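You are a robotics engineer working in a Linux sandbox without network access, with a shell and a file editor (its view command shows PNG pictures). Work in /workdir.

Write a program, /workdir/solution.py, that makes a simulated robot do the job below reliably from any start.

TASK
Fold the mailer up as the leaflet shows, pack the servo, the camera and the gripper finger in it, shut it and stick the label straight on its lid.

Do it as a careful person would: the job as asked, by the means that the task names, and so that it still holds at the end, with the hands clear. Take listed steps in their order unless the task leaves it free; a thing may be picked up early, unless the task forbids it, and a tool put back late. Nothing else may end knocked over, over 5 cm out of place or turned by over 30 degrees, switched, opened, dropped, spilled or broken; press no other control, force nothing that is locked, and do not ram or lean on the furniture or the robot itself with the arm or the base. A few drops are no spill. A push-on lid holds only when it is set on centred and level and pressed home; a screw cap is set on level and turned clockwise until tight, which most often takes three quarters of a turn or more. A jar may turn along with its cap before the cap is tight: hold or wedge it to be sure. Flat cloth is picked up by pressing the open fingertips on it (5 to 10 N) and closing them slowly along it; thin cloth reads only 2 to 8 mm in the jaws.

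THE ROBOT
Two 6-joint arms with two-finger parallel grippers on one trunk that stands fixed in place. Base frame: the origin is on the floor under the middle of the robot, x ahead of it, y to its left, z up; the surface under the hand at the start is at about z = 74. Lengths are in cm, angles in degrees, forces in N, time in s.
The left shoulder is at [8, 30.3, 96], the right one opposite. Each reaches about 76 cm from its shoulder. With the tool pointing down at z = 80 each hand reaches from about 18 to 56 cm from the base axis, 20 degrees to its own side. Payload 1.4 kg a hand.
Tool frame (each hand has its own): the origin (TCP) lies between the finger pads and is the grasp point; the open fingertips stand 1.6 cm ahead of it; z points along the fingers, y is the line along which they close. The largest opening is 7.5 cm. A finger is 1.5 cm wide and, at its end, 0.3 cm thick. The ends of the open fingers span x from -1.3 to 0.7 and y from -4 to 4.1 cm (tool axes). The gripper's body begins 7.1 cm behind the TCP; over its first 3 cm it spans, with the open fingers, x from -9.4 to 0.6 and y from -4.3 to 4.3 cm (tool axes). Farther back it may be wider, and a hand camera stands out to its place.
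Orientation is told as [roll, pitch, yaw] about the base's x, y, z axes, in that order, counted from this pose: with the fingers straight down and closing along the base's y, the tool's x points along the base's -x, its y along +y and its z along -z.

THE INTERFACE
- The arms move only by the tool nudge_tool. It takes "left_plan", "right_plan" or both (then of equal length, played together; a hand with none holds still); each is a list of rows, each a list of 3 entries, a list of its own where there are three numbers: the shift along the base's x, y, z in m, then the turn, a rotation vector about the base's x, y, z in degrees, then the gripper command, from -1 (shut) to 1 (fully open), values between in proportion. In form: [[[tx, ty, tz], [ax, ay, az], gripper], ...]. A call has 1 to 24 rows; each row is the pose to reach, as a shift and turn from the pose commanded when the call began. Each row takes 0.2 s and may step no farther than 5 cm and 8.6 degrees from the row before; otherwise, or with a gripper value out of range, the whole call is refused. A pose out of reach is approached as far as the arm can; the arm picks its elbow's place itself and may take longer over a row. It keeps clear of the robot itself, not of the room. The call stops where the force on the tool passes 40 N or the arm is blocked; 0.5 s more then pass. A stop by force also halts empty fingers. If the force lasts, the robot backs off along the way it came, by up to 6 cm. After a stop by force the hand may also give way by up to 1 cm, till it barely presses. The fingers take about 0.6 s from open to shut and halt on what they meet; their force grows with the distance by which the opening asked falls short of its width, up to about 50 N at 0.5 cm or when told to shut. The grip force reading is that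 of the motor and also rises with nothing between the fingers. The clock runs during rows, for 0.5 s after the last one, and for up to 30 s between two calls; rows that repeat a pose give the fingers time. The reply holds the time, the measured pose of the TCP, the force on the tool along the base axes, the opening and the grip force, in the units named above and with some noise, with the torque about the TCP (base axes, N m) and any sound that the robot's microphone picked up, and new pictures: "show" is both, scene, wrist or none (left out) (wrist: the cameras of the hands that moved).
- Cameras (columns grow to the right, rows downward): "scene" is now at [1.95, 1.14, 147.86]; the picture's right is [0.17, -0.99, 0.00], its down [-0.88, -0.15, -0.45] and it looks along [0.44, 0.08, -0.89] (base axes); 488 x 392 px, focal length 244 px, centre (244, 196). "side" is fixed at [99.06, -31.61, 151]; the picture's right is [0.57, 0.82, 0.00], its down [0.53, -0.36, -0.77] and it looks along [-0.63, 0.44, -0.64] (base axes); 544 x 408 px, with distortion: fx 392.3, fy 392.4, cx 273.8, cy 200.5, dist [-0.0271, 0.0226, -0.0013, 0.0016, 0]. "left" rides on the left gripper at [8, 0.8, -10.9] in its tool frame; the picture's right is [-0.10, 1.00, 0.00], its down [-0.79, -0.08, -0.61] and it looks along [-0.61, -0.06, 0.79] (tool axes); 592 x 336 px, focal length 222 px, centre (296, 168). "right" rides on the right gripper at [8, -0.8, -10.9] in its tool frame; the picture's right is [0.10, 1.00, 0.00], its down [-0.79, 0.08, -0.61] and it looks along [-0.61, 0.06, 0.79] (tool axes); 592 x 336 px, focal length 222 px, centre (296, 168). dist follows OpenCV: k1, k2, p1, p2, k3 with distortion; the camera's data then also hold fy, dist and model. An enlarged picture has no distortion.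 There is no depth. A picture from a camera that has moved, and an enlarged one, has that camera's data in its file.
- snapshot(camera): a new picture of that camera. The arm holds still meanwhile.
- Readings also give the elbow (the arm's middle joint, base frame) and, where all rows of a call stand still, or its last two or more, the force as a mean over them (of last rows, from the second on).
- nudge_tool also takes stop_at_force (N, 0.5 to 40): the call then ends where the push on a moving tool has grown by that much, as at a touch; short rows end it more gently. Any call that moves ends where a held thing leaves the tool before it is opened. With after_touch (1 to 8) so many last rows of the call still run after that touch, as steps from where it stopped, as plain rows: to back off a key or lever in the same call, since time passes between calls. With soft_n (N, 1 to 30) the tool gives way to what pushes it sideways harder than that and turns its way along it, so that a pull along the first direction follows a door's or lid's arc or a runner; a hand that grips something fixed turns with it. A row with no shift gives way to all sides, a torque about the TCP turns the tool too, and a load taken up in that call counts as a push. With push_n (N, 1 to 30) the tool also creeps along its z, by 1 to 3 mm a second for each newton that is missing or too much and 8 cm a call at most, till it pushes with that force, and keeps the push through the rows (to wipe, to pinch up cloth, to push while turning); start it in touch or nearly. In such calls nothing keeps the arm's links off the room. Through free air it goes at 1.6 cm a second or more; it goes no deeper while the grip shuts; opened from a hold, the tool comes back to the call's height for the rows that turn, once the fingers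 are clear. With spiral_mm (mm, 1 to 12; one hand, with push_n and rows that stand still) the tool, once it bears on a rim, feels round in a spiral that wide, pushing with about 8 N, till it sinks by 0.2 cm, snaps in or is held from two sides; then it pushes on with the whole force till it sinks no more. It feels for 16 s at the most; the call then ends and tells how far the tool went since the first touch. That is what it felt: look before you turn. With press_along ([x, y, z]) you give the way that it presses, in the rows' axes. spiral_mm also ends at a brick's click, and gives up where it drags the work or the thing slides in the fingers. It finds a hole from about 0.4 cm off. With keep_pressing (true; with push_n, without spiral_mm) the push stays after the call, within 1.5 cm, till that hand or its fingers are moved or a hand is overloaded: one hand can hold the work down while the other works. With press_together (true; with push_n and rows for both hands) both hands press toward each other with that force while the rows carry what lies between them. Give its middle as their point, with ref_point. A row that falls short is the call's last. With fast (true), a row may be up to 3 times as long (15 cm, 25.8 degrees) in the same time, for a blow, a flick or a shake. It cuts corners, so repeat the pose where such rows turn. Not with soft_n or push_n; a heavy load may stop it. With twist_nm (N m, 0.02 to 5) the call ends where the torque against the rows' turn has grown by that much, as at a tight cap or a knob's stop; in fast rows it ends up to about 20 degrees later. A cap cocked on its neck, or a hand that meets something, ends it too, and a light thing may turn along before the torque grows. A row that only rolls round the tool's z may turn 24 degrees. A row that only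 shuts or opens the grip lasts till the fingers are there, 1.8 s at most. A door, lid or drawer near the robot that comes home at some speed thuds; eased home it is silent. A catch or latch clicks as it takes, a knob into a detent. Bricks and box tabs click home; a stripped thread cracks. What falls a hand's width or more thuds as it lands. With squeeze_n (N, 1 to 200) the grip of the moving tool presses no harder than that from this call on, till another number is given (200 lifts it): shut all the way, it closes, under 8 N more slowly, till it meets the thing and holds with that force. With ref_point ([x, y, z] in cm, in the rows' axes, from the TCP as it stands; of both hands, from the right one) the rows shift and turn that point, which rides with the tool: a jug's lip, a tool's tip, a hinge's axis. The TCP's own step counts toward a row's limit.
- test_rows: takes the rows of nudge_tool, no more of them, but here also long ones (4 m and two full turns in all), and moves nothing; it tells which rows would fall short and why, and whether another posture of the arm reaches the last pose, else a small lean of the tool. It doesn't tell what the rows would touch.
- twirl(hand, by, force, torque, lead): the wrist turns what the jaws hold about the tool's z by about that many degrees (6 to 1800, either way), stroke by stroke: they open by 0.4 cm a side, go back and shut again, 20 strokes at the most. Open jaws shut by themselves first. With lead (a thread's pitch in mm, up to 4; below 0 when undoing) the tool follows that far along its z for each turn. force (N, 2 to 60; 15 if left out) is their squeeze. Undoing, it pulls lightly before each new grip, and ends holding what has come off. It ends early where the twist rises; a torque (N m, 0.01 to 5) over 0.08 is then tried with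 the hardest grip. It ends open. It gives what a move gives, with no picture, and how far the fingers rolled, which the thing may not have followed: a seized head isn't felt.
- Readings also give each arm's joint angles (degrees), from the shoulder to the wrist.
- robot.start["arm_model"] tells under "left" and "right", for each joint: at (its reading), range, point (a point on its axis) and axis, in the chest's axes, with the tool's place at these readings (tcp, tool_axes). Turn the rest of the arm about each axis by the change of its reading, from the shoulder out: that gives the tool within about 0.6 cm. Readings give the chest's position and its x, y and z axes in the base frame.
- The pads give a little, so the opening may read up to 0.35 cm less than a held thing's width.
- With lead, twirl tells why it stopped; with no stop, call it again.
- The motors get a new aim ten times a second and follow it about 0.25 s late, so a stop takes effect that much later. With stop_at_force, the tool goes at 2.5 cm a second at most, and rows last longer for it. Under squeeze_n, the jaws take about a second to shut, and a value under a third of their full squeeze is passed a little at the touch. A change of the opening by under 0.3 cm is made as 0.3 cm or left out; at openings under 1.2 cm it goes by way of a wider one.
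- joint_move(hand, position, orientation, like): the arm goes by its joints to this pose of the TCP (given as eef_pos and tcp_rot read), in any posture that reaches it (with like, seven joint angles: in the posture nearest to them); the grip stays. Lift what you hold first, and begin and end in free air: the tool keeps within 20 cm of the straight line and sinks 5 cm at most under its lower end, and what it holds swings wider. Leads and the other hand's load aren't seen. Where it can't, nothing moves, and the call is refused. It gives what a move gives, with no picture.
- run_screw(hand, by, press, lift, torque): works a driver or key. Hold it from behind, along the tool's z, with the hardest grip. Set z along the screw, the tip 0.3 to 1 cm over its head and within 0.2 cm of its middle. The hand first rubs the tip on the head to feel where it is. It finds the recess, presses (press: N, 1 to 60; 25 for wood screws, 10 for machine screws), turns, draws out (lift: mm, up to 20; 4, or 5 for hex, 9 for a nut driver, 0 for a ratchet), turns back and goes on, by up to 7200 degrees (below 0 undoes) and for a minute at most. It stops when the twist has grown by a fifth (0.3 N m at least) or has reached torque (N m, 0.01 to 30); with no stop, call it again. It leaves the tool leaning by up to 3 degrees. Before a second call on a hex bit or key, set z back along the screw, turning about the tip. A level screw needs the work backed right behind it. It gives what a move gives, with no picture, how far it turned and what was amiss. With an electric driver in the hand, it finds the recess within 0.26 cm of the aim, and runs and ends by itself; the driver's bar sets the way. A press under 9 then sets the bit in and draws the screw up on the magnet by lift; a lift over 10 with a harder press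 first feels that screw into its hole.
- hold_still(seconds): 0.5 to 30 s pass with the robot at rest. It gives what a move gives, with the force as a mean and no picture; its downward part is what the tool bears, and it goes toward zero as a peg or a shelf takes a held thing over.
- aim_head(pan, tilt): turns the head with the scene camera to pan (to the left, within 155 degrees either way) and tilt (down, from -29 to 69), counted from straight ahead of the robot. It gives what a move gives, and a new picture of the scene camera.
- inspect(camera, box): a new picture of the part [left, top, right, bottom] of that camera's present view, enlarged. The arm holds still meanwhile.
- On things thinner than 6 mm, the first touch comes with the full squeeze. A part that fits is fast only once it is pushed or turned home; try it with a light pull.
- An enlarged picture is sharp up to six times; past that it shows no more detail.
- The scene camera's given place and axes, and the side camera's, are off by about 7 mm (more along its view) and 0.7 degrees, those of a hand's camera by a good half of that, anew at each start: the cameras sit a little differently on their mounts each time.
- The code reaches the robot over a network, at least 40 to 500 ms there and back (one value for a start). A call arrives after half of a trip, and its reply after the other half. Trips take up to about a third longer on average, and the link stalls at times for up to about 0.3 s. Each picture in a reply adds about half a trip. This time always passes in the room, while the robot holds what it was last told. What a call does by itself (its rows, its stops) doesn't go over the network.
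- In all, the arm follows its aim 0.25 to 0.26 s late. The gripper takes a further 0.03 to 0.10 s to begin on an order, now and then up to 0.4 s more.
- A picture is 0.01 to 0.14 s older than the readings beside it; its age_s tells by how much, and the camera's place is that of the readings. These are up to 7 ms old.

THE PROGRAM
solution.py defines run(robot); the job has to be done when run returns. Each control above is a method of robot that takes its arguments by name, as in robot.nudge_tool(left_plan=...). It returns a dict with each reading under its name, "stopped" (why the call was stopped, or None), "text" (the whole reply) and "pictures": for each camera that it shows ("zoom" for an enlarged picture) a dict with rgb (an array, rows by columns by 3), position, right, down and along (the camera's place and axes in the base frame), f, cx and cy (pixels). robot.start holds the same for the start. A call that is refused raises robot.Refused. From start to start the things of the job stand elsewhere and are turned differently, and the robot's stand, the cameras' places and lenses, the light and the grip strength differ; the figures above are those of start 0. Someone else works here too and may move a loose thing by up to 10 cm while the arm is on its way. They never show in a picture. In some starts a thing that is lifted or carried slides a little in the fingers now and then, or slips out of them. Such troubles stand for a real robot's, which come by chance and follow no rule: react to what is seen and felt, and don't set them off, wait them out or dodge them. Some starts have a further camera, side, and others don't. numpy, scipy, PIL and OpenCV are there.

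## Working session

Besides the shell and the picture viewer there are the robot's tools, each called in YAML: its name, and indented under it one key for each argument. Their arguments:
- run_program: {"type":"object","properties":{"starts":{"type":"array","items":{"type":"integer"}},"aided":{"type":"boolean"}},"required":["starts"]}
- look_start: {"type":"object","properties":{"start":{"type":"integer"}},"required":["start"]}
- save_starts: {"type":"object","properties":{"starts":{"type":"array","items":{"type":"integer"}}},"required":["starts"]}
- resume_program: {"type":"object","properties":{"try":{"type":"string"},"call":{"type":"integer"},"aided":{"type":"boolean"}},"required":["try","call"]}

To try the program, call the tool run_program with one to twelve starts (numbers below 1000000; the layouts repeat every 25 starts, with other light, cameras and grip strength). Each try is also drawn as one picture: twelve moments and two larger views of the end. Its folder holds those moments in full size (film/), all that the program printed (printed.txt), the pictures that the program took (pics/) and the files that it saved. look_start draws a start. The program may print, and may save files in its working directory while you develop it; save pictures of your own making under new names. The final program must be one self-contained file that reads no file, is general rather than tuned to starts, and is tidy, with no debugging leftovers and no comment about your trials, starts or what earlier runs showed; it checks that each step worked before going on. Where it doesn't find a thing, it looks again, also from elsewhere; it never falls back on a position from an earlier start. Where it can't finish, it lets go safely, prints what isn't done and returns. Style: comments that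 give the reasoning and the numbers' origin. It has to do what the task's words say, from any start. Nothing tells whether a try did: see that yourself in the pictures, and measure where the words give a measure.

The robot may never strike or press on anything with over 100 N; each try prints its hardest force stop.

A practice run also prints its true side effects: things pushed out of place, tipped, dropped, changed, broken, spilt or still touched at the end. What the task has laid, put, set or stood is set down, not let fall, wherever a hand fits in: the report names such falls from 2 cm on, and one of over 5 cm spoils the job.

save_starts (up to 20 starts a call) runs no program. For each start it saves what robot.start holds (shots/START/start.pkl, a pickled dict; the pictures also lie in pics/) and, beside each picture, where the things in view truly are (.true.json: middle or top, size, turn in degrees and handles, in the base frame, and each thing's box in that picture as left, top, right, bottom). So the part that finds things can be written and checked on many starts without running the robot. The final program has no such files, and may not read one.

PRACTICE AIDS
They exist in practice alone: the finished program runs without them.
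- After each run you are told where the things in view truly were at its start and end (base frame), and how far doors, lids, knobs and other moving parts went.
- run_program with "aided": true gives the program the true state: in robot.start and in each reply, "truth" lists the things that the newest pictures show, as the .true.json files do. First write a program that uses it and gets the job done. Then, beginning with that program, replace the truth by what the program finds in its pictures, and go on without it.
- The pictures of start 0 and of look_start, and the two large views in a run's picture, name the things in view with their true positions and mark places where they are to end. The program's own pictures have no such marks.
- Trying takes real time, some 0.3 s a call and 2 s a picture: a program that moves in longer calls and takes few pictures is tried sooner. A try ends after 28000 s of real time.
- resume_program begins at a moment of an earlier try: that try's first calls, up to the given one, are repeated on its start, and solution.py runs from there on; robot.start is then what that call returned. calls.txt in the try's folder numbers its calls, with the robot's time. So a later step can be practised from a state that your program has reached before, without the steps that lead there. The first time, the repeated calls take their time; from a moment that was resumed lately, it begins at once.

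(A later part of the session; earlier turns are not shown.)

```bash
cd /workdir; cat src/p5.py
```

```text
# ---------------------------------------------------------------- folding

# A crease springs back to a little over half of the angle that it was bent by, and takes
# 2 to 4 N at a panel's edge. The pushes below are these forces along the panel's arc.
PALM = vec(0.6, 0, -7.1)    # where the gripper's body meets the root of the fingers
GENTLY = dict(step=0.5, swing=4, ramp=1.5)


def each(part, value):
    return {f'{h} {part}': value for h in HANDS}


def prying(crease, radius, along, across, room=1.8):
    """Four moves that lift a flat panel to 42 degrees, as waypoints for side_of_finger.

    No finger gets under flat card. So one corner of its tip presses on the card's edge, with the force `along`.
    The finger then rocks onto its other corner, whereby friction lifts the edge by 0.4 cm, and twists
    that corner under it. From there on it is a wedge, against a crease that takes the force `across`;
    the steeper the panel, the less it bears along its length before the wedge slides.
    """
    def raised_by(angle):
        bend = across * min(1, angle / 15)
        press = min(along, across * cos(angle - 5) / max(0.01, sin(angle - 5)))
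        push = press * cos(angle) + bend * sin(angle), bend * cos(angle) - press * sin(angle)
        return crease + (radius - 0.1) * cos(angle), (radius + 0.2) * sin(angle), push, 22, 12

    edge = crease + radius
    return ([(edge + room, 1.2, (0, 0), -2, -10), (edge + room, 0, (0, -3), -2, -10),
             (edge + 0.3, 0, (2, -3), -2, -10), (edge, 0, (along, -3), -2, -10)],
            [(edge, 0, (along, -3), 22, -10), (edge, 0, (along, -3), 22, -10), (edge - 0.1, 0, (along, -3), 22, 12)],
            [raised_by(angle) for angle in range(0, 22, 3)], [raised_by(angle) for angle in range(24, 43, 3)])


class Folder(Dragger):
    """Folds the blank into an open box."""

    hold = {}    # the hand that holds the half-folded box, with its aim

    def pinch(self, hand, goal, least=0.1):
        """Shuts the fingers and checks that there is card between them; card reads 0.2."""
        self.go(**{hand: goal}, hold=2)
        self.check_grip(hand, least)

    def check_grip(self, hand, least=0.1):
        if self.arms.gap(hand) < least:
            raise Failed(f'the {hand} hand has no card between its fingers')

    def check_bent(self, least, *names):
        for name in names:
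            if self.folds[name] < least:
                raise Failed(f'the {name} stands at only {self.folds[name]:.0f} degrees')

    def check_follows(self, *hands, most=2.2):
        for hand in hands:
            if norm(self.arms.miss(hand)) > most:
                raise Failed(f'the {hand} hand is held up')

    def bears(self, hand):
        """Whether the hand meets half the push that it is to give; if not, it has slipped off."""
        push = self.arms.aim[hand].push
        return -self.arms.force(hand) @ push > 0.5 * push @ push

    def against(self, hand, path, holder, share=0.8, **how):
        """The other hand holds the mailer, and leans against a share of the push, or its soft arm would give way."""
        leaning = [holder.but(push=holder.push - share * a.push * [1, 1, 0]) for a in path]
        self.go(**{hand: path, OTHER[hand]: leaning}, **how)

    def stretch(self, hand, u, v, easy):
        """By how much a hand must lean at a point farther than `easy` from its shoulder: a stretched arm follows badly."""
        return np.clip(2.2 * (norm(self.from_shoulder(hand, apply(self.M, [SIDE[hand] * u, v, 0]))) - easy), 0, 20)

    def holder(self, hand, u, v, z=CARD, push=0, out=30):
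        """Shut fingertips on the flat card, at u to this hand's side."""
        return self.at([SIDE[hand] * u, v, z], lean(hand, out, self.stretch(hand, u, v, 42 + out / 6)), 0, [0, 0, -push])

    def side_of_finger(self, hand, v, u, z, push=(0, 0), near=None, twist=0, gap=3, out=16):
        """The outer finger's pad at u to this hand's side, pushing (inward, upward).

        The lean outward keeps the other finger off the card. With a twist, the pad's nearer corner leads.
        """
        s = SIDE[hand]
        near = self.stretch(hand, 14, v, 42) if near is None else near
        R = turn(Z, -s * twist) @ lean(hand, out, near)
        return self.at([s * u, v, z + 0.6 * abs(sin(near))], R, gap, [-s * push[0], 0, push[1]],
                       vec(0, s * np.sign(R[0, 1]) * gap / 2, 1.6))

    def bend_inner_walls(self):
        """Squeezes the blank between its two ends, so that friction lifts them, and bends them to 40 degrees.

        The hard squeeze also keeps the crease beside theirs straight. While both ends are held,
        at 21 degrees, the blank is set on its place.
        """
        def edge(h, *waypoint):
            return self.side_of_finger(h, 0, *waypoint, gap=2, out=8)

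        def arc(angle):
            across = min(3.5, angle / 8)
            push = 11 * cos(angle) + across * sin(angle), -11 * sin(angle) + across * cos(angle)
            return 17 + 6.6 * cos(angle), 6.8 * sin(angle), push

        def lift(move):
            move([(25.4, 1.2)])
            move([(25.4, 0, (0, -2.5))], step=0.4)
            move([(23.9, 0, (2, -2.5)), (23.6, 0, (11, -2))], step=0.5, ramp=1.5)
            move(map(arc, range(3, 22, 3)), step=0.5)
            if move is squeeze:
                self.M = self.work
                move([arc(21)], step=1, swing=2)
            move(map(arc, (24, 27, 30, 34, 38, 42, 46, 50)), step=0.5)
            move([(22.3, 4.6, (2, 0)), (25.4, 4)], step=1)

        def alone(waypoints, **how):
            self.against(hand, [edge(hand, *w) for w in waypoints], self.holder(other, 4, 0, push=press), **how)

        squeeze = partial(self.both, edge)
        loose = each('inner', (0, 60))
        self.approach(lambda: {h: [edge(h, 25.4, 12), edge(h, 25.4, 3)] for h in HANDS}, loose, step=4.5)
        if max(self.folds[name] for name in loose) < 8:
            lift(squeeze)
            self.folds.update(each('inner', 22))
            self.look(loose)
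        # Squeezed in a row, one wall bends more than the other: so each is finished while the blank is held.
        for hand, other in OTHER.items():
            name = f'{hand} inner'
            press = 20 if self.folds[name] < 9 else 9
            self.go(**{hand: [edge(hand, 25.4, 10), edge(hand, 25.4, 10), edge(hand, 25.4, 1.5)],
                       other: [edge(other, 22, 11), self.holder(other, 4, 0, 9), self.holder(other, 4, 0, 1.5)]}, step=4.5)
            self.go(**{other: [self.holder(other, 4, 0, push=2), self.holder(other, 4, 0, push=press)]}, step=0.6, ramp=3)
            if self.folds[name] < 9:
                lift(alone)
            alone([(25.4, 0.4), (23.6, 0.5, (1.5, 0)), (22.6, 2.4, (2.5, 0.5)), (20.6, 3.8, (3, 0.5)),
                   (18.6, 4.4, (3, 0)), (17.4, 4.5, (3, 0))], step=1, hold=1)
            alone([(20.5, 4.4, (1.5, 0)), (23, 4), (25, 5)], step=1.5)
            self.folds[name] = 40
            self.go(**{hand: edge(hand, 25, 10), other: [self.holder(other, 4, 0), self.holder(other, 4, 0, 10)]}, ramp=5)
        self.look(loose)
        self.check_bent(26, *loose)

    def front_edge(self, reach, z, push=(0, 0), out=0, twist=0, gap=3):
        """Like side_of_finger, for the right hand's nearer finger before the front wall, beside its notch."""
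        R = turn(Z, twist) @ turn(V, out) @ lean('right', 0, 7 + 3 * gap, 90)
        return self.at([2.4, -reach, z + 0.6 * abs(sin(out))], R, gap, [0, *push], vec(0, -np.sign(R[1, 1]) * gap / 2, 1.6))

    def lift_front_wall(self):
        """The left hand presses the floor down while the right one pries the front wall up."""
        def holder(z=CARD, push=0):
            return self.holder('left', 2.5, 3, z, push, out=35)

        def against(waypoints, **how):
            self.against('right', [self.front_edge(*w) for w in waypoints], holder(push=17), 0.6, **how)

        for along in (7.5, 9, 8, None):
            self.approach(lambda: dict(left=holder(10), right=self.front_edge(13.5, 12)), {'front': (0, 90)})
            if self.folds['front'] > 7:
                return
            if along:
                self.go(left=holder(1.5), right=[self.front_edge(14.2, z) for z in (8, 1.2)])
                self.go(left=[holder(push=2), holder(push=17)], step=0.5, ramp=3)
                for waypoints in prying(6.15, 6.65, along, 4, 1.3):
                    against(waypoints, **GENTLY)
                against([(11.6, 4.4, (2, 0), 22, 12), (14.2, 3.8, (0, 0), 10)], step=1, ramp=3)
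                self.go(left=holder(), ramp=5)
        raise Failed('the front wall does not lift')

    def raise_front_wall(self):
        """The left hand presses the floor down; the right one gets under the front wall and bends it far over."""
        def holder(z=CARD, push=0):
            return self.holder('left', 2.5 + 0.25 * far, 3, z, push)

        def behind(angle, push):
            normal = vec(0, sin(angle), cos(angle))
            point = vec(np.interp(angle, [60, 110], [2.2, 4.5]), -6.15 - 5.6 * cos(angle), 0.14 + 5.6 * sin(angle))
            R = lean('right', np.interp(angle, [60, 110], [0, 25]), np.interp(angle, [60, 150], [7, 3]), 90)
            return self.at(point - 0.45 * normal, R, 0, push * normal)

        def against(path, **how):
            self.against('right', path, holder(push=16), 0.7, **how)

        edge = partial(self.front_edge, gap=0)
        loose, far = {'front': (0, 90)}, max(0, self.M[0, 3] - 40)
        if self.folds['front'] < 50:
            self.go(left=holder(1.5), right=[edge(14, 8), edge(14, 1.5)])
            self.go(left=[holder(push=2), holder(push=16)], right=edge(13.7, 0, (0, -1)), step=0.5, ramp=3)
            against([edge(13, 0, (3, -1)), edge(12.7, 0.9, (5, 0.5)), edge(11.7, 2.5, (4.5, 1.5)),
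                     edge(10.4, 3.8, (4, 1.5))], step=0.7)
            against([behind(a, np.interp(a, [65, 135, 150], [3.3, 4.5, 9])) for a in (65, 90, 115, 135, 148)],
                    step=1.2, hold=2)
            against([behind(a, f) for a, f in ((135, 3), (110, 1.5), (85, 0), (65, 0))], step=2)
            self.folds['front'] = 78
        self.go(right=self.at([9, -10, 12], lean('right', 20, 5, 90), 0), left=[holder(), holder(10)], ramp=5)
        self.look(loose)
        self.check_bent(50, 'front')
        self.folds['front'] = 78

    def clamp(self, hand, gap, push=(0, 0, 0)):
        """Astride the front wall, which leans outward by 11 degrees."""
        point = vec(SIDE[hand] * 6, -6.15 - 5.3 * sin(11), 0.14 + 5.3 * cos(11))
        return self.at(point, lean(hand, 22, 11, 90), gap, push, TCP)

    def take_front_wall(self, hand, meanwhile=dict):
        """Grips the front wall, and by it moves the mailer to where the hands reach all of it."""
        self.approach(lambda: {hand: self.clamp(hand, 4.5).but(back=7), **meanwhile()})
        self.go(**{hand: self.clamp(hand, 4.5)})
        self.pinch(hand, self.clamp(hand, 0))
        self.M = self.fold_place
        self.go(**{hand: self.clamp(hand, 0)}, **meanwhile(), step=1.2, swing=2, hold=1)
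        self.go(**{hand: self.clamp(hand, 0, -13 * Z)}, ramp=3, trim=0.6)

    def leave_front_wall(self, hand):
        self.go(**{hand: self.clamp(hand, 0)}, ramp=4)
        self.go(**{hand: self.clamp(hand, 2.5)}, hold=1)
        self.go(**{hand: self.clamp(hand, 2.5).but(back=7)})

    def centre_blank(self, loose=None):
        """Looks at the half-folded mailer, and brings it back if it has been moved."""
        self.look(loose)
        if max(np.divide(apart(self.M, self.fold_place), (2.5, 6))) > 1:
            self.park()
            hand = 'left' if self.M[1, 3] > 0 else 'right'
            self.take_front_wall(hand)
            self.leave_front_wall(hand)
            self.look(loose)

    def fold_front_ear(self, hand):
        """The other hand holds the front wall while this one swings its ear round against it."""
        other, s = OTHER[hand], SIDE[hand]

        def behind(angle, push=0, off=0.9):
            wall = self.M @ about(vec(0, -6.15, 0.14), U, 11)
            along, normal = vec(s * cos(angle), sin(angle), 0), vec(-s * sin(angle), cos(angle), 0)
            R = lean(hand, np.interp(angle, [0, 90, 170], [32, 30, 20]), np.interp(angle, [0, 90, 160], [0, -5, -10]),
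                     np.interp(angle, [60, 140], [90, 0]))
            return aim(wall, vec(s * 9.49, -6.15, 3.6) + 4 * along - off * normal, R, 0, push * normal)

        def against(path, **how):
            self.against(hand, path, self.clamp(other, 0, -13 * Z), **how)

        self.take_front_wall(other, lambda: {hand: behind(-3, off=2.2).but(back=10)})
        self.look()
        against([behind(-3, off=2.2).but(back=7), behind(-3, off=2.2)])
        against([behind(a, np.interp(a, [-3, 12, 170], [0, 2, 2.5])) for a in range(0, 169, 12)], step=1.5, hold=2)
        self.check_follows(hand)
        against([behind(a, f) for a, f in ((165, 2), (150, 1.5), (135, 1), (120, 0.6), (105, 0), (90, 0))], step=2)
        self.folds[f'{hand} front ear'] = 92
        self.go(**{hand: [behind(90, off=1.4), behind(90, off=1.4).but(back=9)], other: self.clamp(other, 0)}, ramp=4)
        self.leave_front_wall(other)

    def fold_back_ear(self, hand):
        """Lifts a back ear by friction, then gets under it and lays it over on the back wall."""
        other, name = OTHER[hand], f'{hand} back ear'

        def holder(z=CARD, push=0):
            return self.holder(other, 2.5, 5, z, push, out=18)

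        def shut(u, z, push=(0, 0), out=13):
            return edge(u, z, push, gap=0, out=out)

        def behind(angle, push):
            return shut(9.49 + 4.3 * cos(angle) + 0.5 * sin(angle), 0.14 + 4.3 * sin(angle) - 0.5 * cos(angle),
                        (push * sin(angle), push * cos(angle)), np.interp(angle, [45, 110], [13, 20]))

        def against(path, **how):
            self.against(hand, path, holder(push=press), **how)

        edge = partial(self.side_of_finger, hand, 9)
        loose, press = {name: (0, 110)}, 15
        self.centre_blank()
        self.both(lambda h: self.at([SIDE[h] * 16, -2, 14], lean(h, 12, 0, 20), 2), [()], step=4.5, swing=8)
        self.approach(lambda: {hand: edge(17.5, 11), other: self.holder(other, 9, 5, 12, out=18)}, loose)
        if self.folds[name] < 70:
            self.go(**{hand: [edge(16.8, 8), edge(16.8, 1.2)], other: [holder(10), holder(1.5)]})
            self.go(**{other: [holder(push=2), holder(push=press)]}, step=0.5, ramp=3)
            for along in (6, 8, 7) if self.folds[name] < 12 else ():
                *first, last = ([edge(*w) for w in waypoints] for waypoints in prying(9.49, 5.55, along, 2))
                for path in first:
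                    against(path, **GENTLY)
                lifted = self.bears(hand)
                against(last, **GENTLY)
                against([edge(14.3, 4, (1, 0), 22, 12), edge(17, 3.3)], step=1, ramp=3)
                if lifted:
                    break
            press = 9
            against([shut(16.7, 3), shut(16.5, 0.2)], step=1.5, ramp=3)
            against([shut(15, 0.3, (1.5, 0)), shut(14.4, 1.3, (2, 0.3)), shut(13.3, 2.4, (1.8, 0.5)),
                     shut(11.8, 3.6, (1.8, 0.4))], step=0.7)
            against([behind(a, 2 + (a - 90) / 160) for a in (90, 110, 130, 150, 162, 172)], step=1, hold=2)
            against([behind(a, f) for a, f in ((160, 2), (140, 1.3), (120, 0.7), (100, 0), (80, 0))], step=2)
            self.folds[name] = 90
            self.go(**{hand: [shut(13, 11), shut(20, 12)],
                       other: [holder(), holder(10), self.holder(other, 12, 3, 12, out=18)]}, ramp=5)
            self.look(loose)
        self.check_bent(70, name)

    def back_ear(self, hand, wall, attitude, gap, push=0):
        """Astride a back ear, with the back wall at the angle `wall`; at attitude 90 along the wall's normal."""
        frame = self.M @ about(vec(0, 6.15, 0.14), U, wall)
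        return aim(frame, [SIDE[hand] * 9.45, 10.3, 3.95], lean(hand, 0, attitude - 90), gap, tip=TCP).but(push=-push * Z)

    def raise_back_wall(self):
        """Raises the back wall by its ears, the right hand halfway and the left one fully; the left holds on."""
        def take(hand, wall, attitude):
            self.go(**{hand: self.back_ear(hand, wall, attitude, 3.5)})
            self.pinch(hand, self.back_ear(hand, wall, attitude, 0))

        def hover(hand, wall, attitude):
            return self.back_ear(hand, wall, attitude + 8, 3.5).but(back=5)

        def aside(hand):
            return self.at([SIDE[hand] * 19, -3, 14], lean(hand, 15, 15), 3.5)

        self.both(aside, [()], step=4)
        self.centre_blank({'back': (0, 70)})
        self.both(aside, [()], step=4)
        helped = self.folds['back'] < 25
        if helped:
            # Leaning by more than 41 degrees, the right hand's camera would meet the front wall.
            start, attitude = self.folds['back'], 89 + min(12, self.stretch('right', 9.45, 9.5, 45))
            half = 41 + 90 - attitude
            self.approach(lambda: dict(right=hover('right', start, attitude)))
            take('right', start, attitude)
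            self.go(right=[self.back_ear('right', a, attitude, 0, 4) for a in np.linspace(start, half, 6)[1:]], step=1.5)
            self.folds['back'] = half
            self.look({'back': (12, 60)})
        half = self.folds['back']
        self.go(left=hover('left', half, 49))
        take('left', half, 49)
        if helped:
            self.go(right=Aim(self.arms.true('right'), 3), left=self.back_ear('left', half, 49, 0, 4), hold=1)
            self.go(right=[self.back_ear('right', half, 70, 3.5).but(back=6), aside('right')])
        self.go(left=[self.back_ear('left', a, 49, 0, 5) for a in np.linspace(half, 92, 6)[1:]], step=1.5)
        hold = self.back_ear('left', 92, 49, 0, 12)
        # Only an upright back wall keeps the side wall from leaning in and turning the ears with it.
        for _ in range(4):
            self.go(left=hold, ramp=3)
            self.check_grip('left')
            self.folds['back'] = 90
            self.look({'back': (66, 108)})
            if abs(self.folds['back'] - 89) < 2.5:
                break
            back = self.M @ about(vec(0, 6.15, 0.14), U, 90 - self.folds['back']) @ inv(self.M)
            hold = Aim(back @ hold.T, 0, hold.push, TCP)
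        self.hold = dict(left=hold)

    def raise_side_wall(self, hand):
        """Pulls an outer wall up by its inner wall; let go, it rests at about 40 degrees."""
        s = SIDE[hand]

        def inner(wall, slope, gap, push=0, beyond=0):
            radius = 3.9 + beyond
            R = lean(hand, 90 - slope)
            R = turn(R[:, 1] * np.sign(R[0, 1]), 30) @ R
            point = s * (9.83 + 7.4 * cos(wall) + radius * cos(slope)), -1.5, 0.15 + 7.4 * sin(wall) + radius * sin(slope)
            return self.at(point, R, gap, [-s * push * sin(wall), 0, push * cos(wall)])

        # The lower finger comes down 2 cm beyond the inner wall's edge, and then goes under it.
        outward = s * self.M[:3, 0]
        self.approach(lambda: {hand: inner(0, 65, 5, beyond=7).but(2.5 * outward)}, {f'{hand} wall': (0, 50)})
        if self.folds[f'{hand} wall'] < 22:
            self.go(**{hand: [inner(0, 60, 5).but(3 * outward), inner(0, 58, 5, beyond=-0.8)]}, step=2)
            self.pinch(hand, inner(0, 62, 0, beyond=-0.5))
            self.go(**{hand: [inner(w, a, 0, 2.5, -0.5) for w, a in ((20, 70), (45, 82), (62, 92), (76, 100))]},
                    step=1.5)
            self.go(**{hand: inner(79, 106, 0, 3.5, -0.5)}, hold=2, trim=1)
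            self.check_grip(hand)
            self.go(**{hand: inner(48, 85, 0)}, step=1.5)
            self.go(**{hand: inner(48, 85, 3)})
            self.folds.update({f'{hand} wall': 38, f'{hand} inner': 39})
        self.go(**{hand: inner(48, 85, 3, beyond=5)})

    def roll_inner_wall(self, hand):
        """One finger pushes the outer wall up while the other rolls the inner wall over the ears."""
        s = SIDE[hand]

        def tips(inside, outside, push=(0, 0), v=2.8, near=45):
            span, middle = np.subtract(outside, inside), np.add(outside, inside) / 2
            R = lean(hand, -heading(span))
            R = turn(R[:, 1] * np.sign(R[0, 1]), near) @ R
            return self.at([s * middle[0], v, middle[1]], R, min(7.5, norm(span)), [-s * push[0], 0, push[1]])

        def rolled(angle, outside, push):
            return tips((9.5 + 4.3 * cos(angle) + 0.2 * sin(angle), 6.9 + 4.3 * sin(angle) - 0.2 * cos(angle)),
                        outside, push)

        self.go(**{hand: [tips((19.5, 16), (22, 15.5), v=1, near=35), tips((19.5, 8), (22, 7.3))]})
        self.go(**{hand: [tips((15.8, 7.8), (20.5, 5), (0.5, 0)), tips((12.7, 8.4), (17.6, 4.6), (1, 0.5)),
                          tips((10.8, 9.3), (15.9, 5.7), (1.5, 0.7))]}, step=1.5)
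        self.folds.update({f'{hand} wall': 80, f'{hand} inner': 60})
        self.go(**{hand: tips((9, 9.4), (14.2, 5.7), (2, -0.5))}, step=1.5)
        self.go(**{hand: tips((6.8, 9.2), (11.6, 5.4), (2.5, -1))}, step=1.5)
        for waypoint in ((160, (10.4, 4.6), (3, -2)), (180, (10, 4.2), (3, -3)), (200, (10, 3.8), (3, -3)),
                         (220, (10, 3.3), (3, -3)), (240, (10, 3), (2.5, -4)), (255, (10, 2.8), (2, -4))):
            self.go(**{hand: rolled(*waypoint)}, step=1, hold=1)
            self.check_follows(hand)
        self.folds.update({f'{hand} wall': 90, f'{hand} rim': 90, f'{hand} inner': 90})

    def seat_inner_wall(self, hand):
        """The palm presses the wall's top down, with the fingers shut on it, till the tabs click home."""
        s = SIDE[hand]

        def palm(z, gap, push, near=54):
            return self.at([s * 9.5, -3.2, z], lean(hand, 0, near), gap, [-s, 0, -push], PALM)

        def move(waypoints, squeeze, **how):
            with suppress(Stopped):
                self.go(**{hand: [palm(*w) for w in waypoints]}, ramp=3, options=dict(squeeze_n=squeeze), **how)

        self.arms.heard = ''
        self.go(**{hand: palm(7.3, 1.7, 10, 52)}, step=0.5, hold=1)
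        # The squeeze levers the ears down, but its friction holds the card up; so squeeze and press take turns.
        # At the click the wall's top is still some degrees high, so one more round follows.
        for _ in range(10):
            clicked = 'click' in self.arms.heard
            move([(7.3, 0, 21, near) for near in (54, 49, 59, 54)], 13, swing=3)
            if self.arms.gap(hand) > 1.4 or clicked:
                move([(7.2, 1.25, 22), (7.2, 1.25, 29)], 13, hold=3)
            else:
                # The tabs stand on the floor: unloaded, they slide over their slots, and a light squeeze keeps them there.
                move([(7.3, 0, 8)], 16, hold=2)
                move([(7.2, 0, 29)], 5, hold=3)
            if clicked:
                break
        self.go(**{hand: palm(7.5, 2.5, 0)}, ramp=5, options=dict(squeeze_n=200))
        if 'click' not in self.arms.heard:
            raise Failed(f'the {hand} wall\'s tabs did not click home')
        self.folds.update({'front': 90, f'{hand} front ear': 90, f'{hand} back ear': 90})

    def fold_side(self, hand):
        """Folds a side wall, with new attempts if need be, while the other hand keeps its hold."""
        for _ in range(3):
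            try:
                self.go(**self.hold, ramp=4)
                self.check_grip(OTHER[hand])
                self.raise_side_wall(hand)
                self.roll_inner_wall(hand)
                return self.seat_inner_wall(hand)
            except Failed as trouble:
                print(f'Trouble with the {hand} wall: {trouble}.')
                # The wall springs open, and would wedge between fingers that are not wide apart.
                now = Aim(self.arms.true(hand), 7.5)
                self.go(**{hand: now}, **self.hold, hold=3, ramp=6, options=dict(squeeze_n=200))
                self.go(**{hand: [now.but(up * Z + SIDE[hand] * out * self.M[:3, 0]) for out, up in ((1, 4), (3, 8), (7, 11))]})
                self.look({f'{hand} wall': (0, 90), f'{hand} inner': (30, 120)})
        raise Failed(f'the {hand} wall is not locked')

    def side_wall(self, hand, gap, push=0, z=4.5, v=-1):
        return self.at([SIDE[hand] * 9.5, v, z], lean(hand, 0, 25), gap, [0, 0, -push], TCP)

    def change_holder(self):
        """The right hand takes over holding the box, by the wall that it has just locked."""
        self.go(right=self.side_wall('right', 2.5))
        self.pinch('right', self.side_wall('right', 0), 0.6)
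        self.go(right=self.side_wall('right', 0, 10), left=self.hold['left'].but(push=(0, 0, 0)), ramp=4)
        self.hold = dict(right=self.arms.aim['right'])
        self.go(left=self.arms.aim['left'].but(gap=2.5), hold=1)
        self.go(left=[self.arms.aim['left'].but(shift=6.5 * Z), self.at([-20, -3, 14], lean('left', 15, 25), 3.5)])

    def hold_right_wall(self):
        if not self.arms.aim['right'].push.any():
            self.approach(lambda: dict(right=self.side_wall('right', 3.5, z=11, v=-4)))
            self.go(right=self.side_wall('right', 3.5))
            self.pinch('right', self.side_wall('right', 0), 0.6)
            self.hold = dict(right=self.side_wall('right', 0, 10))

    def box_place(self):
        """The lid is shut best a little farther from the robot than the walls are folded."""
        return flat(44, np.clip(self.M[1, 3], -1, 2), -90)

    def slide_box(self):
        """Both hands, astride the side walls, slide the box to its place."""
        self.go(left=self.side_wall('left', 2.5), right=self.side_wall('right', 0), ramp=4)
        self.pinch('left', self.side_wall('left', 0), 0.6)
        self.check_grip('right', 0.6)
        self.M = self.box_place()
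        self.both(self.side_wall, [(0,)], step=1.2, swing=2)
        self.both(self.side_wall, [(0,)], trim=0.8, hold=1)
        self.both(self.side_wall, [(3,)], hold=1)
        self.both(self.side_wall, [(3, 0, 12, -4.5)])

    def centre_box(self):
        """Looks at the open box, and slides it back if it has been moved."""
        self.park()
        self.look()
        if max(np.divide(apart(self.M, self.box_place()), (3, 6))) > 1:
            self.approach(lambda: {h: self.side_wall(h, 3.5, z=12, v=-4.5) for h in HANDS}, step=4.5, swing=8)
            self.both(self.side_wall, [(3.5,)])
            self.slide_box()
            self.park()
            self.look()
```

```bash
cd /workdir; cat src/p1.py; cat src/harness.py; cat src/extra.py; cat src/mk.sh; cat src/ctx.sh; cat src/off.py
```

```text
# ---------------------------------------------------------------- arms

TIP = vec(0, 0, 1.6)    # between the fingertips, in the tool's frame
TCP = vec(0, 0, 0)
# The joints are springs with friction: their stiffness (N m/rad) and how far they trail
# a command (degrees), from how the readings follow the commands.
STIFFNESS = vec(80, 80, 80, 10, 10, 10)
TRAIL = vec(0.21, 0.65, 0.42, 0.3, 0.38, 0.36)
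JOINTS = [0, 1, 3, 4, 5, 6]    # the third reading belongs to no joint
# Each joint keeps this far from its ends, and the elbow from being stretched straight.
RESERVE = np.array([(4, -4), (4, -4), (20, -4), (4, -4), (4, -4), (4, -4)])
MOST_LAG = 7.6    # the robot takes an arm for blocked when a large joint lags by 10 degrees


class Chain:
    """One arm's kinematics, from robot.start['arm_model']."""

    def __init__(self, model, chest):
        self.at = np.array(model['at'])[JOINTS]
        self.range = np.array(model['range'])[JOINTS]
        self.point = np.array(model['point'])[JOINTS] + chest
        self.axis = np.array([unit(model['axis'][i]) for i in JOINTS])
        u, _, vt = np.linalg.svd(np.array(model['tool_axes']).T)
        self.tool = pose(np.array(model['tcp']) + chest, u @ vt)

    def bent(self, offset, base):
        """The same arm with `offset` added to its joints' readings and its foot moved by `base`."""
        chain = copy.copy(self)
        chain.at, chain.tool = self.at - offset, base @ self.tool
        chain.point, chain.axis = apply(base, self.point), self.axis @ base[:3, :3].T
        return chain

    def links(self, q):
        """The tool's pose, and a point on each joint's axis with its direction."""
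        T = np.eye(4)
        points, axes = np.empty((6, 3)), np.empty((6, 3))
        for i in range(6):
            points[i], axes[i] = apply(T, self.point[i]), T[:3, :3] @ self.axis[i]
            R = from_rotvec(self.axis[i] * (q[i] - self.at[i]))
            T = T @ pose(self.point[i] - R @ self.point[i], R)
        return T @ self.tool, points, axes

    def forward(self, q):
        return self.links(q)[0]

    def solve(self, T, q, rounds=40, tip=TCP, lever=15):
        """Damped least squares from q on, with a turn counted as the shift that it gives at `lever`.

        Also tells whether T is reached, to 1 mm.
        """
        low, high = (self.range + RESERVE).T
        q = np.clip(q, low, high)
        for _ in range(rounds):
            now, points, axes = self.links(q)
            swing = cv2.Rodrigues(T[:3, :3] @ now[:3, :3].T)[0].ravel()
            error = np.r_[apply(T, tip) - apply(now, tip), lever * swing]
            J = np.c_[np.cross(axes, apply(now, tip) - points), lever * axes].T
            for _ in range(3):
                step = np.degrees(np.linalg.solve(J.T @ J + 0.5 * np.eye(6), J.T @ error))
                stuck = (q <= low) & (step < 0) | (q >= high) & (step > 0)
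                if not stuck.any():
                    break
                J[:, stuck] = 0
            q = np.clip(q + step * 25 / max(25, np.abs(step).max()), low, high)
            if np.abs(step).max() < 0.02:
                break
        return q, norm(error) < 0.1

    def nearest(self, T, q, tip):
        """Joint angles for T; at the end of its reach the tool leans about `tip` as little as it must."""
        q, reached = self.solve(T, q, tip=tip)
        if not reached:
            q = self.solve(T, q, tip=tip, lever=1.5)[0]
            off, angle = apart(self.forward(q) @ pose(tip), T @ pose(tip))
            if off > 0.3 or angle > 22:
                raise Failed('a pose is out of reach')
        return q


class Aim:
    """Where a tool is truly to be, its opening, and the push that it is to give at `tip`."""

    def __init__(self, T, gap, push=(0, 0, 0), tip=TIP):
        self.T, self.gap, self.push, self.tip = T, gap, np.array(push, float), tip

    def but(self, shift=(0, 0, 0), back=0, gap=None, push=None):
        """The same aim, shifted in the base frame or drawn back along the fingers."""
        return Aim(pose(shift - back * self.T[:3, 2]) @ self.T, self.gap if gap is None else gap,
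                   self.push if push is None else push, self.tip)


def aim(frame, point, R, gap, push=(0, 0, 0), tip=TIP):
    """The aim that puts the tool's point `tip` at `point`, all given in `frame`."""
    return Aim(frame @ pose(np.array(point, float) - R @ tip, R), gap, frame[:3, :3] @ push, tip)


class Arms:
    """Turns true poses and pushes into rows for nudge_tool."""

    def __init__(self, robot):
        self.robot, self.reply = robot, robot.start
        chest = np.array(robot.start['chest position'])
        self.model = {h: Chain(robot.start['arm_model'][h], chest) for h in HANDS}
        self.chain = dict(self.model)                   # the arms as they truly are
        self.trail = {h: np.zeros(6) for h in HANDS}    # -1 to 1: the way each joint last went
        self.bias = {h: np.zeros(3) for h in HANDS}
        self.sent = {h: self.read(h) for h in HANDS}    # the poses last commanded
        self.aim = {h: Aim(self.true(h), self.gap(h)) for h in HANDS}
        self.heard = ''

    def call(self, name, **arguments):
        reply = getattr(self.robot, name)(**arguments)
        if 'left_eef_pos' in reply:
            self.reply = reply
        self.heard += ''.join(t for t in reply['text'].split('\n') if t.startswith('heard'))
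        return reply

    def gap(self, hand):
        return self.reply[hand + '_finger_gap']

    def force(self, hand):
        return np.array(self.reply[hand + '_ft_force'])

    def angles(self, hand):
        return np.array(self.reply[hand + '_joint angles'])[JOINTS]

    def read(self, hand):
        R = Rotation.from_euler('xyz', self.reply[hand + '_tcp_rot'], degrees=True).as_matrix()
        return pose(self.reply[hand + '_eef_pos'], R @ np.diag([-1, 1, -1]))

    def correction(self, hand):
        """Takes a pose that rides on the hand from where it is read to where it truly is."""
        q = self.angles(hand)
        return self.chain[hand].forward(q) @ inv(self.model[hand].forward(q))

    def true(self, hand):
        return self.correction(hand) @ self.read(hand)

    def miss(self, hand):
        """By how much the working point of the tool is off its aim."""
        wanted = self.aim[hand]
        return apply(self.true(hand), wanted.tip) - apply(wanted.T, wanted.tip)

    def restart(self, *hands):
        """A stop leaves the command up to 1.5 cm from where the hand is read; joint_move sets it there."""
        for hand in hands:
            self.sent[hand] = self.read(hand)
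            with suppress(self.robot.Refused):
                self.call('joint_move', hand=hand, position=list(self.reply[hand + '_eef_pos']),
                          orientation=list(self.reply[hand + '_tcp_rot']), like=list(self.reply[hand + '_joint angles']))
            self.aim[hand] = Aim(self.true(hand), self.aim[hand].gap)

    def command(self, hand, wanted, q0, trail):
        """The pose to ask for: ahead of the aim by what the push and the friction take."""
        chain = self.chain[hand]
        q = chain.nearest(pose(self.bias[hand]) @ wanted.T, q0, wanted.tip)
        now, points, axes = chain.links(q)
        torque = np.cross(axes, apply(now, wanted.tip) - points) @ wanted.push / 100
        lag = np.degrees(torque / STIFFNESS)
        lag *= MOST_LAG / max(MOST_LAG, *np.abs(lag[:3]))
        trail = np.clip(trail + (q - q0) / 0.25, -1, 1)
        return self.model[hand].forward(np.clip(q + lag + TRAIL * trail, *(chain.range + RESERVE / 2).T)), q, trail

    def plan(self, paths, step, swing, ramp):
        """Rows (command, aim, trail) by hand; the hands pass their waypoints together."""
        last, trail = dict(self.aim), dict(self.trail)
        q = {h: self.chain[h].solve(last[h].T, self.angles(h), tip=last[h].tip, lever=1.5)[0] for h in paths}
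        rows = {h: [] for h in paths}
        for i in range(max(map(len, paths.values()))):
            goals = {h: path[min(i, len(path) - 1)] for h, path in paths.items()}
            count = 1
            for h, goal in goals.items():
                way = max(np.divide(apart(goal.T, last[h].T), (step, swing)))
                load = norm(goal.push - last[h].push) / ramp
                count = max(count, int(np.ceil(max(load, way + load * (0.3 if way > 1 else 1)) - 1e-6)))
            for h, goal in goals.items():
                for share in np.arange(1, count + 1) / count:
                    mid = Aim(between(last[h].T, goal.T, share), goal.gap,
                              last[h].push + share * (goal.push - last[h].push), goal.tip)
                    asked, q[h], trail[h] = self.command(h, mid, q[h], trail[h])
                    rows[h].append((asked, mid, trail[h]))
                last[h] = goal
        return rows

    def shorten(self, rows):
        """Halves the rows that pass nudge_tool's limits of 5 cm and 8.6 degrees."""
        i = 0
        while i < len(next(iter(rows.values()))):
            before = {h: r[i - 1][0] if i else self.sent[h] for h, r in rows.items()}
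            if any(max(np.divide(apart(r[i][0], before[h]), (4.8, 8.4))) > 1 for h, r in rows.items()):
                for h, r in rows.items():
                    r.insert(i, (between(before[h], r[i][0], 0.5),) + r[i][1:])
            else:
                i += 1

    def row(self, hand, asked, gap):
        sent = self.sent[hand]
        return [((asked[:3, 3] - sent[:3, 3]) / 100).tolist(),
                rotvec(asked[:3, :3] @ sent[:3, :3].T).tolist(), float(np.clip(gap / 3.75 - 1, -1, 1))]

    def go(self, step=3.0, swing=7.0, ramp=2.0, hold=0, trim=0, carrying=False, options=None, **paths):
        """Moves the hands through their aims.

        step, swing and ramp bound the shift, the turn and the change of push from row to row;
        `hold` more rows stand still at the end; `trim` is the share of the present miss
        that is made up for on top of the last call's share.
        """
        paths = {h: p if isinstance(p, list) else [p] for h, p in paths.items()}
        for h in paths:
            self.bias[h] = np.clip(self.bias[h] - trim * self.miss(h), -1.5, 1.5) if trim else np.zeros(3)
        rows = self.plan(paths, step, swing, ramp)
        rows = {h: r + [r[-1]] * hold for h, r in rows.items()}
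        for _ in range(40):
            self.shorten(rows)
            plans = {h + '_plan': [self.row(h, asked, mid.gap) for asked, mid, _ in r[:24]]
                     for h, r in rows.items()}
            reply = self.call('nudge_tool', **plans, **(options or {}))
            stop = reply['stopped'] or ('out of reach' if 'out of reach' in reply['text'] else '')
            if 'held thing left' in stop and not carrying:
                # Card that slides from between the fingers ends a call too: go on from that row.
                rows = {h: r[int(stop.split('row ')[1].split()[0]) - 1:] for h, r in rows.items()}
                count = len(next(iter(rows.values())))
                for h in HANDS:
                    rows.setdefault(h, [(self.sent[h], self.aim[h], self.trail[h])] * count)
                self.restart(*HANDS)
                continue
            if stop:
                self.restart(*(rows if 'out of reach' in stop else HANDS))
                raise (Dropped if 'held thing left' in stop else Stopped)(f'a move ended early: {stop}')
            for h, r in rows.items():
                self.sent[h], self.aim[h], self.trail[h] = r[:24][-1]
            for h in rows:
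                # So far from its command a hand bears 12 N or more, unless the robot has backed it off.
                if apart(self.sent[h], self.read(h))[0] > 7 and norm(self.force(h)) < 6:
                    self.restart(h)
                    raise Stopped(f'the {h} hand was overloaded')
            rows = {h: r[24:] for h, r in rows.items()}
            if not any(rows.values()):
                return reply
        raise Failed('a move was stopped again and again')

    def by_joints(self, hand, goal, like=None):
        """Waypoints that turn all joints evenly, which passes the wrist's straight pose well."""
        chain = self.chain[hand]
        q0 = chain.solve(self.aim[hand].T, self.angles(hand))[0]
        q1 = chain.nearest(goal.T, q0 if like is None else like, goal.tip)
        count = int(np.abs(q1 - q0).max() / 6) + 1
        return [Aim(chain.forward(q0 + (q1 - q0) * i / count), goal.gap, tip=goal.tip)
                for i in range(1, count)] + [goal]



# ======== development harness
import pickle,glob,os,time,traceback,sys
np.set_printoptions(legacy='1.25',suppress=True,precision=1,linewidth=250)
LOG=open('log.txt','w',buffering=1)
def log(*a): LOG.write(' '.join(map(str,a))+'\n')
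SHORT={'mailer front wall':'F','mailer back wall':'B','mailer lid':'lid','mailer tuck flap':'flap'}
MINE={'front':'F','back':'B','lid':'lid','flap':'flap'}
for sd in HANDS:
    for a,m,b_ in (('front ear','front ear','fe'),('back ear','back ear','be'),('outer wall','wall','o'),('wall top','rim','t'),('inner wall','inner','i'),('lid wing','wing','w')):
        SHORT[f'mailer {sd} {a}']=MINE[f'{sd} {m}']=sd[0].upper()+b_
class Proxy:
    def __init__(s,robot,n=0): s.robot=robot; s.start=robot.start; s.Refused=robot.Refused; s.n=n; s.truth={}; s.shown={}; s.t=0; s.pics=[]; s.text=''
    def __getattr__(s,name):
        def f(**k):
            r=getattr(s.robot,name)(**k); s.n+=1; s.t=r.get('t',s.t)
            for t in r.get('truth') or []: s.truth[t['name']]=t
            s.text=s.text*(name=='joint_move')+' '.join(l[:110] for l in r['text'].split('\n') if l and not l.startswith(('t:','left_','right_','chest','head','left joints allow','right joints allow','truth','taken','stops so')) and 'times; it has' not in l and 'Enlarged' not in l)
            for c,p in (r.get('pictures') or {}).items(): s.pics.append((s.n,c,p))
            return r
        return f
    def news(s):
        o=''
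        for k,t in s.truth.items():
            if k in SHORT:
                if abs(t['now']-s.shown.get(k,0))>2.5: s.shown[k]=t['now']; o+=f" {SHORT[k]}={t['now']:.0f}"
            elif k in ('mailer','label',*SPARES):
                v=vec(*t['centre'],t['yaw']/4,t['tilt']/4)
                if np.abs(v-s.shown.get(k,0)).max()>0.35: s.shown[k]=v; o+=f" {k[:3].upper()}({v[0]:.1f},{v[1]:.1f},{v[2]-74:.1f},{t['yaw']:.0f}"+(f",t{t['tilt']})" if t['tilt'] else ')')
        return o
def caller():
    return ''
    names=[f.name for f in traceback.extract_stack() if f.name not in ('go','both','against','<lambda>','caller','look','approach','pinch','carry','dev_run','run','<module>','attempt','take_','step')]
    return names[-1][:14] if names else ''
def _go(self,**k):
    P=self.arms.robot
    try: return Bench.go(self,**k)
    finally:
        o=''; F=self.M if self.M is not None else AHEAD
        for h in HANDS:
            if h in k:
                R=F[:3,:3].T; f=lambda v,p:','.join(f'{x:.{p}f}' for x in v)
                o+=f" {h[0]}[{f(apply(inv(F)@self.arms.true(h),self.arms.aim[h].tip),1)}] e[{f(R@self.arms.miss(h),1)}] F[{f(R@self.arms.force(h),0)}] g{self.arms.gap(h):.2f}"
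                a=R@rotvec(self.arms.true(h)[:3,:3]@self.arms.aim[h].T[:3,:3].T)
                if norm(a)>3 and norm(self.arms.aim[h].push)>4: o+=f" a[{f(a,0)}]"
        log(P.n,caller(),o.replace('-0.0','0').replace('0.0','0').replace('-0,','0,').replace('-0]','0]'),P.news(),P.text)
Job.go=_go
def _look(self,loose=None):
    P=self.arms.robot; moved=Bench.look(self,loose); t=P.truth.get('mailer')
    err=place(self.M)-[*t['centre'][:2],t['yaw']] if t else np.zeros(3); err[2]=wrap(err[2])
    log(P.n,'LOOK',place(self.M),'err',err,'n',self.dbg,'moved' if moved else '',{MINE[k]:round(self.folds.get(k,0)) for k in loose or ()} or '')
    return moved
_fit=fit_mailer
def fit_mailer(*a,**k):
    r=_fit(*a,**k); Job.dbg=r[2]; return r
Job.look=_look
def print(*a):
    log('PRINT',*a); sys.stdout.write(' '.join(map(str,a))+'\n')
for _n in ('roll_inner_wall','seat_inner_wall'):
    def _w(self,hand,_n=_n): log('---',_n,hand); return getattr(Folder,_n)(self,hand)
    setattr(Job,_n,_w)
_lal=Job.look_at_lid
def lal(self):
    r=_lal(self); log('   LID',self.folds['lid'],self.folds['flap'],r); return r
Job.look_at_lid=lal
_spot=spot_spare
def spot_spare(view,name,low,high):
    s,F=_spot(view,name,low,high); t=PROXY.truth.get(name)
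    err=place(F)-[*t['centre'][:2],t['yaw']] if t else np.zeros(3); err[2]=wrap(err[2])
    log(PROXY.n,'SPOT',name,f'{s:.2f}',place(F),'err',err); return s,F
_fl=fit_label
def fit_label(view,frame,rise):
    F,s=_fl(view,frame,rise); t=PROXY.truth.get('label')
    log(PROXY.n,'LABEL',f'{s:.2f}',place(F),f'{F[2,3]:.2f}',(t['centre'],t['yaw']) if t else ''); return F,s
_fr=fit_robot
def fit_robot(models,scene,shots,touches,M):
    r=_fr(models,scene,shots,touches,M); log('TOUCH',vec(*[(r[0][h].forward(q)@inv(models[h].forward(q))@T@pose(TIP))[2,3]-74.28 for h,q,T in touches])); t=PROXY.truth.get('mailer')
    log('CAL',place(r[2]),(t['centre'],t['yaw']) if t else '',r[3],{h:models[h].at-r[0][h].at for h in HANDS}); return r
def dev_run(robot,resume=None,until=None,tries=1,shots=()):
    """resume: (run folder, step number)"""
    global PROXY
    first=(0,0); states={}; key=lambda k:k if isinstance(k,tuple) else (k,0)
    if isinstance(resume,list):
        def off(c):
            st=pickle.load(open(f'/workdir/runs/{c[0]}/states.pkl','rb')); r=pickle.loads(st[key(c[1])][1])['arms']['reply']
            return sum(np.abs(np.subtract(r[k],robot.start[k])).sum() for k in ('left_joint angles','right_joint angles','t'))
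        resume=min(resume,key=off); log('RESUME',resume,off(resume))
        if len(resume)>3: until=resume[3]
    if resume:
        states=pickle.load(open(f'/workdir/runs/{resume[0]}/states.pkl','rb')); states={key(k):v for k,v in states.items()}; first=key(resume[1]); n,blob=states[first]; states={k:v for k,v in states.items() if k<=first}
        PROXY=Proxy(robot,n); job=Job.__new__(Job); d=pickle.loads(blob); arms=Arms.__new__(Arms); arms.__dict__=d.pop('arms'); job.__dict__=d; job.arms=arms; arms.robot=PROXY
        if 'left_eef_pos' in robot.start: arms.reply=robot.start
        def rebuild(cls,dd): o=cls.__new__(cls); o.__dict__=dd; return o
        arms.model={h:rebuild(Chain,c) for h,c in arms.model.items()}; arms.chain={h:rebuild(Chain,c) for h,c in arms.chain.items()}; arms.aim={h:rebuild(Aim,c) for h,c in arms.aim.items()}
        job.overview=job.overview and rebuild(View,job.overview); job.hold={h:rebuild(Aim,c) for h,c in job.hold.items()}
    else: PROXY=Proxy(robot); job=Job(PROXY)
    job.dbg=0
    def keep(i):
        d=dict(job.__dict__); a=dict(job.arms.__dict__); a.pop('robot'); a['reply']={k:v for k,v in a['reply'].items() if k!='pictures'}
        for k in ('model','chain','aim'): a[k]={h:v.__dict__ for h,v in a[k].items()}
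        d['arms']=a; d['overview']=job.overview and job.overview.__dict__; d.pop('dbg',0); d['hold']={h:v.__dict__ for h,v in job.hold.items()}
        states[i]=(PROXY.n,pickle.dumps(d)); pickle.dump(states,open('states.pkl','wb'))
    del job.dbg
    if resume and len(resume)>2 and resume[2]:
        log('=== special',time.strftime('%H:%M:%S'))
        try: globals()[resume[2]](job)
        except Exception as e: log(traceback.format_exc()[-700:])
        log('=== end',time.strftime('%H:%M:%S')); return
    try:
        for i,(what,moves) in enumerate(job.steps()):
            if i<first[0]: continue
            if i==until: keep((i,0)); break
            for k in range(tries):
                try:
                    for j,move in enumerate(moves):
                        if k==0 and (i,j)<first: continue
                        if (i,j) not in states or k==0: keep((i,j))
                        log(f'=== {i},{j} {what} call {PROXY.n} t {PROXY.t:.0f}',time.strftime('%H:%M:%S'))
                        move()
                    break
                except (Failed,robot.Refused) as e:
                    log('FAILED',repr(e)); 
                    if k==tries-1: raise
                    job.back_off()
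        log(f'=== end call {PROXY.n} t {PROXY.t:.0f}',time.strftime('%H:%M:%S'))
    except Exception as e:
        log(traceback.format_exc()[-700:] if not isinstance(e,Failed) else ''); print('STOP',repr(e))
    log('STATE',' '.join(f"{SHORT[k]}={t['now']:.0f}" for k,t in PROXY.truth.items() if k in SHORT))
def shot(job,cam='side',margin=13,at=(0,0,4),name=''):
    P=job.arms.robot; pic=P.robot.snapshot(camera=cam)['pictures'][cam]; P.n+=1
    if cam in ('side','scene'):
        v=View(pic); c=v.project(apply(job.M,at)); h,w=pic['rgb'].shape[:2]; r=margin*v.f/norm(apply(job.M,at)-v.T[:3,3])
        b=[c[0]-r,c[1]-r*h/w,c[0]+r,c[1]+r*h/w]; pic=P.inspect(camera=cam,box=[int(max(x,0)) for x in b])['pictures']['zoom']
    cv2.imwrite(f'z{P.n:03d}_{cam}{name}.png',(255*(pic['rgb'][:,:,::-1]/255.)**0.65).astype(np.uint8))
def seat_right(job): job.seat_inner_wall('right')
def seat_left(job): job.seat_inner_wall('left')
def front(self):
    P=self.arms.robot
    def variant(near,H,o0,o1,y0,y1,top=0,hu=2.5,hout=35,u=2.4,down=3,H2=7):
      try:
        def holder(z=CARD, push=0): return self.holder('left', hu, 3, z, push, out=hout)
        def edge(reach, z, push=(0, 0), out=o0, yaw=y0, gap=3):
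            R = turn(Z,yaw) @ turn(V,out) @ lean('right', 0, near, 90)
            return self.at([u, -reach, z+0.6*abs(sin(out))], R, gap, [0, *push], vec(0, -np.sign(R[1, 1]) * gap / 2, 1.6))
        def against(ws, **how):
            self.against('right', [edge(*w) for w in ws], holder(push=17), 0.6, **how)
            q=self.arms.model['right'].solve(self.arms.sent['right'],self.arms.angles('right'))[0]
            log('      F',P.truth['mailer front wall']['now'],q-self.arms.angles('right'))
        log('#### variant',near,H,o0,o1,y0,y1)
        self.approach(lambda: dict(left=self.holder('left', 4, 3, 10), right=edge(13.5, 12)), {'front': (0, 90)})
        self.go(left=holder(1.5), right=[edge(14.2, z) for z in (8, 1.2)])
        self.go(left=[holder(push=2), holder(push=17)], step=0.5, ramp=3)
        against([(14.1,1.2),(14.1,0,(0,-down)),(13.1,0,(2,-down)),(12.8,0,(H,-down))], step=0.5, ramp=1.5)
        against([(12.8,0,(H,-down),o1)], swing=4)
        against([(12.7,0,(H,-down),o1,y1)], swing=4)
        against([(12.7,0,(H2,-1),o1,y1)], swing=4)
        for a in range(6,top+1,4):
            bend=5*min(1,a/20)
            against([(6.15+6.6*cos(a), 6.8*sin(a), (H2*cos(a)+0.5*bend*sin(a), bend*cos(a)-0.2*H2*sin(a)), o1, y1)], step=0.5,hold=1)
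        against([(13.2, 1.4+top/15, (2, 0),o1,y1), (14.4, 1.4+top/15,(0,0),o1,y1)], step=1, ramp=3)
        self.go(left=holder(), ramp=5)
      except Failed as e:
        log('FAILED',e); self.back_off()
    variant(16,8,-2,22,-10,12,top=34)
#!/bin/bash
# usage: mk.sh "dev_run arguments"  (no argument: the plain program)
cd /workdir/src; cat p0.py p1.py p2.py p3.py p4.py p5.py p6.py > ../solution.py
if [ $# -gt 0 ]; then cat harness.py >> ../solution.py; [ -f extra.py ] && cat extra.py >> ../solution.py; echo "def run(robot): dev_run(robot,$1)" >> ../solution.py; fi
python3 -c "import ast;ast.parse(open('/workdir/solution.py').read())"
#!/bin/bash
# ctx.sh run pattern before after [width]
grep -m${6:-99} -E -B${3:-8} -A${4:-3} "$2" /workdir/runs/$1/log.txt | sed -E 's/ _go //; s/\(the readings are.*//; s/; the commanded.*//; s/a move ended early: //' | cut -c1-${5:-190}
"""offline access to a run's pictures"""
import pickle,json,sys
from PIL import Image
exec(''.join(open(f'/workdir/src/p{i}.py').read() for i in range(7)))
np.set_printoptions(legacy='1.25',suppress=True,precision=1,linewidth=250)
def state(run,key):
    n,blob=pickle.load(open(f'/workdir/runs/{run}/states.pkl','rb'))[key]
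    job=Job.__new__(Job); d=pickle.loads(blob); arms=Arms.__new__(Arms); arms.__dict__=d.pop('arms'); job.__dict__=d; job.arms=arms
    def rebuild(cls,dd): o=cls.__new__(cls); o.__dict__=dd; return o
    arms.model={h:rebuild(Chain,c) for h,c in arms.model.items()}; arms.chain={h:rebuild(Chain,c) for h,c in arms.chain.items()}; arms.aim={h:rebuild(Aim,c) for h,c in arms.aim.items()}
    job.overview=job.overview and rebuild(View,job.overview); return job
def pic(job,run,name,like=None):
    p=json.load(open(f'/workdir/runs/{run}/pics/{name}.json')); p['rgb']=np.array(Image.open(f'/workdir/runs/{run}/pics/{name}.png').convert('RGB'))
    cam=name.split('_')[1]; cam='scene' if cam=='zoom' else cam
    v=View(p); v.rgb=p['rgb']; v.T=v.given@job.mount[cam]
    if cam in HANDS:
        s=SIDE[cam]; C=pose([8,-0.8*s,-10.9],np.c_[unit([0.1*s,1,0]),unit([-0.79,0.08*s,-0.61]),unit([-0.61,0.06*s,0.79])])
        m=job.arms.model[cam]; q=m.solve(v.given@inv(C),m.at if like is None else np.array(like,float),100)[0]
        v.T=job.arms.chain[cam].forward(q)@inv(m.forward(q))@v.T
    return v
def draw(v,M,folds,zoom=2):
    c=v.colours(); im=v.rgb.copy(); im[c['card']]=im[c['card']]//2+[120,0,0]; im[c['table']]=im[c['table']]//2+[0,100,0]
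    im=cv2.resize(im,None,fx=zoom,fy=zoom)
    for T,o in zip(folded(M,folds),OUTLINES): cv2.polylines(im,[np.round(v.project(apply(T,raised(o,0)))*zoom).astype(np.int32)],True,(255,255,0))
    return im[:,:,::-1]
def zoom_after(run,n,k=0):
    import glob
    before=sum(1 for l in open(f'/workdir/runs/{run}/calls.txt') if l.split()[0].isdigit() and int(l.split()[0])<=n and 'inspect' in l)
    return sorted(glob.glob(f'/workdir/runs/{run}/pics/*zoom.png'))[before+k].split('/')[-1][:-4]
```

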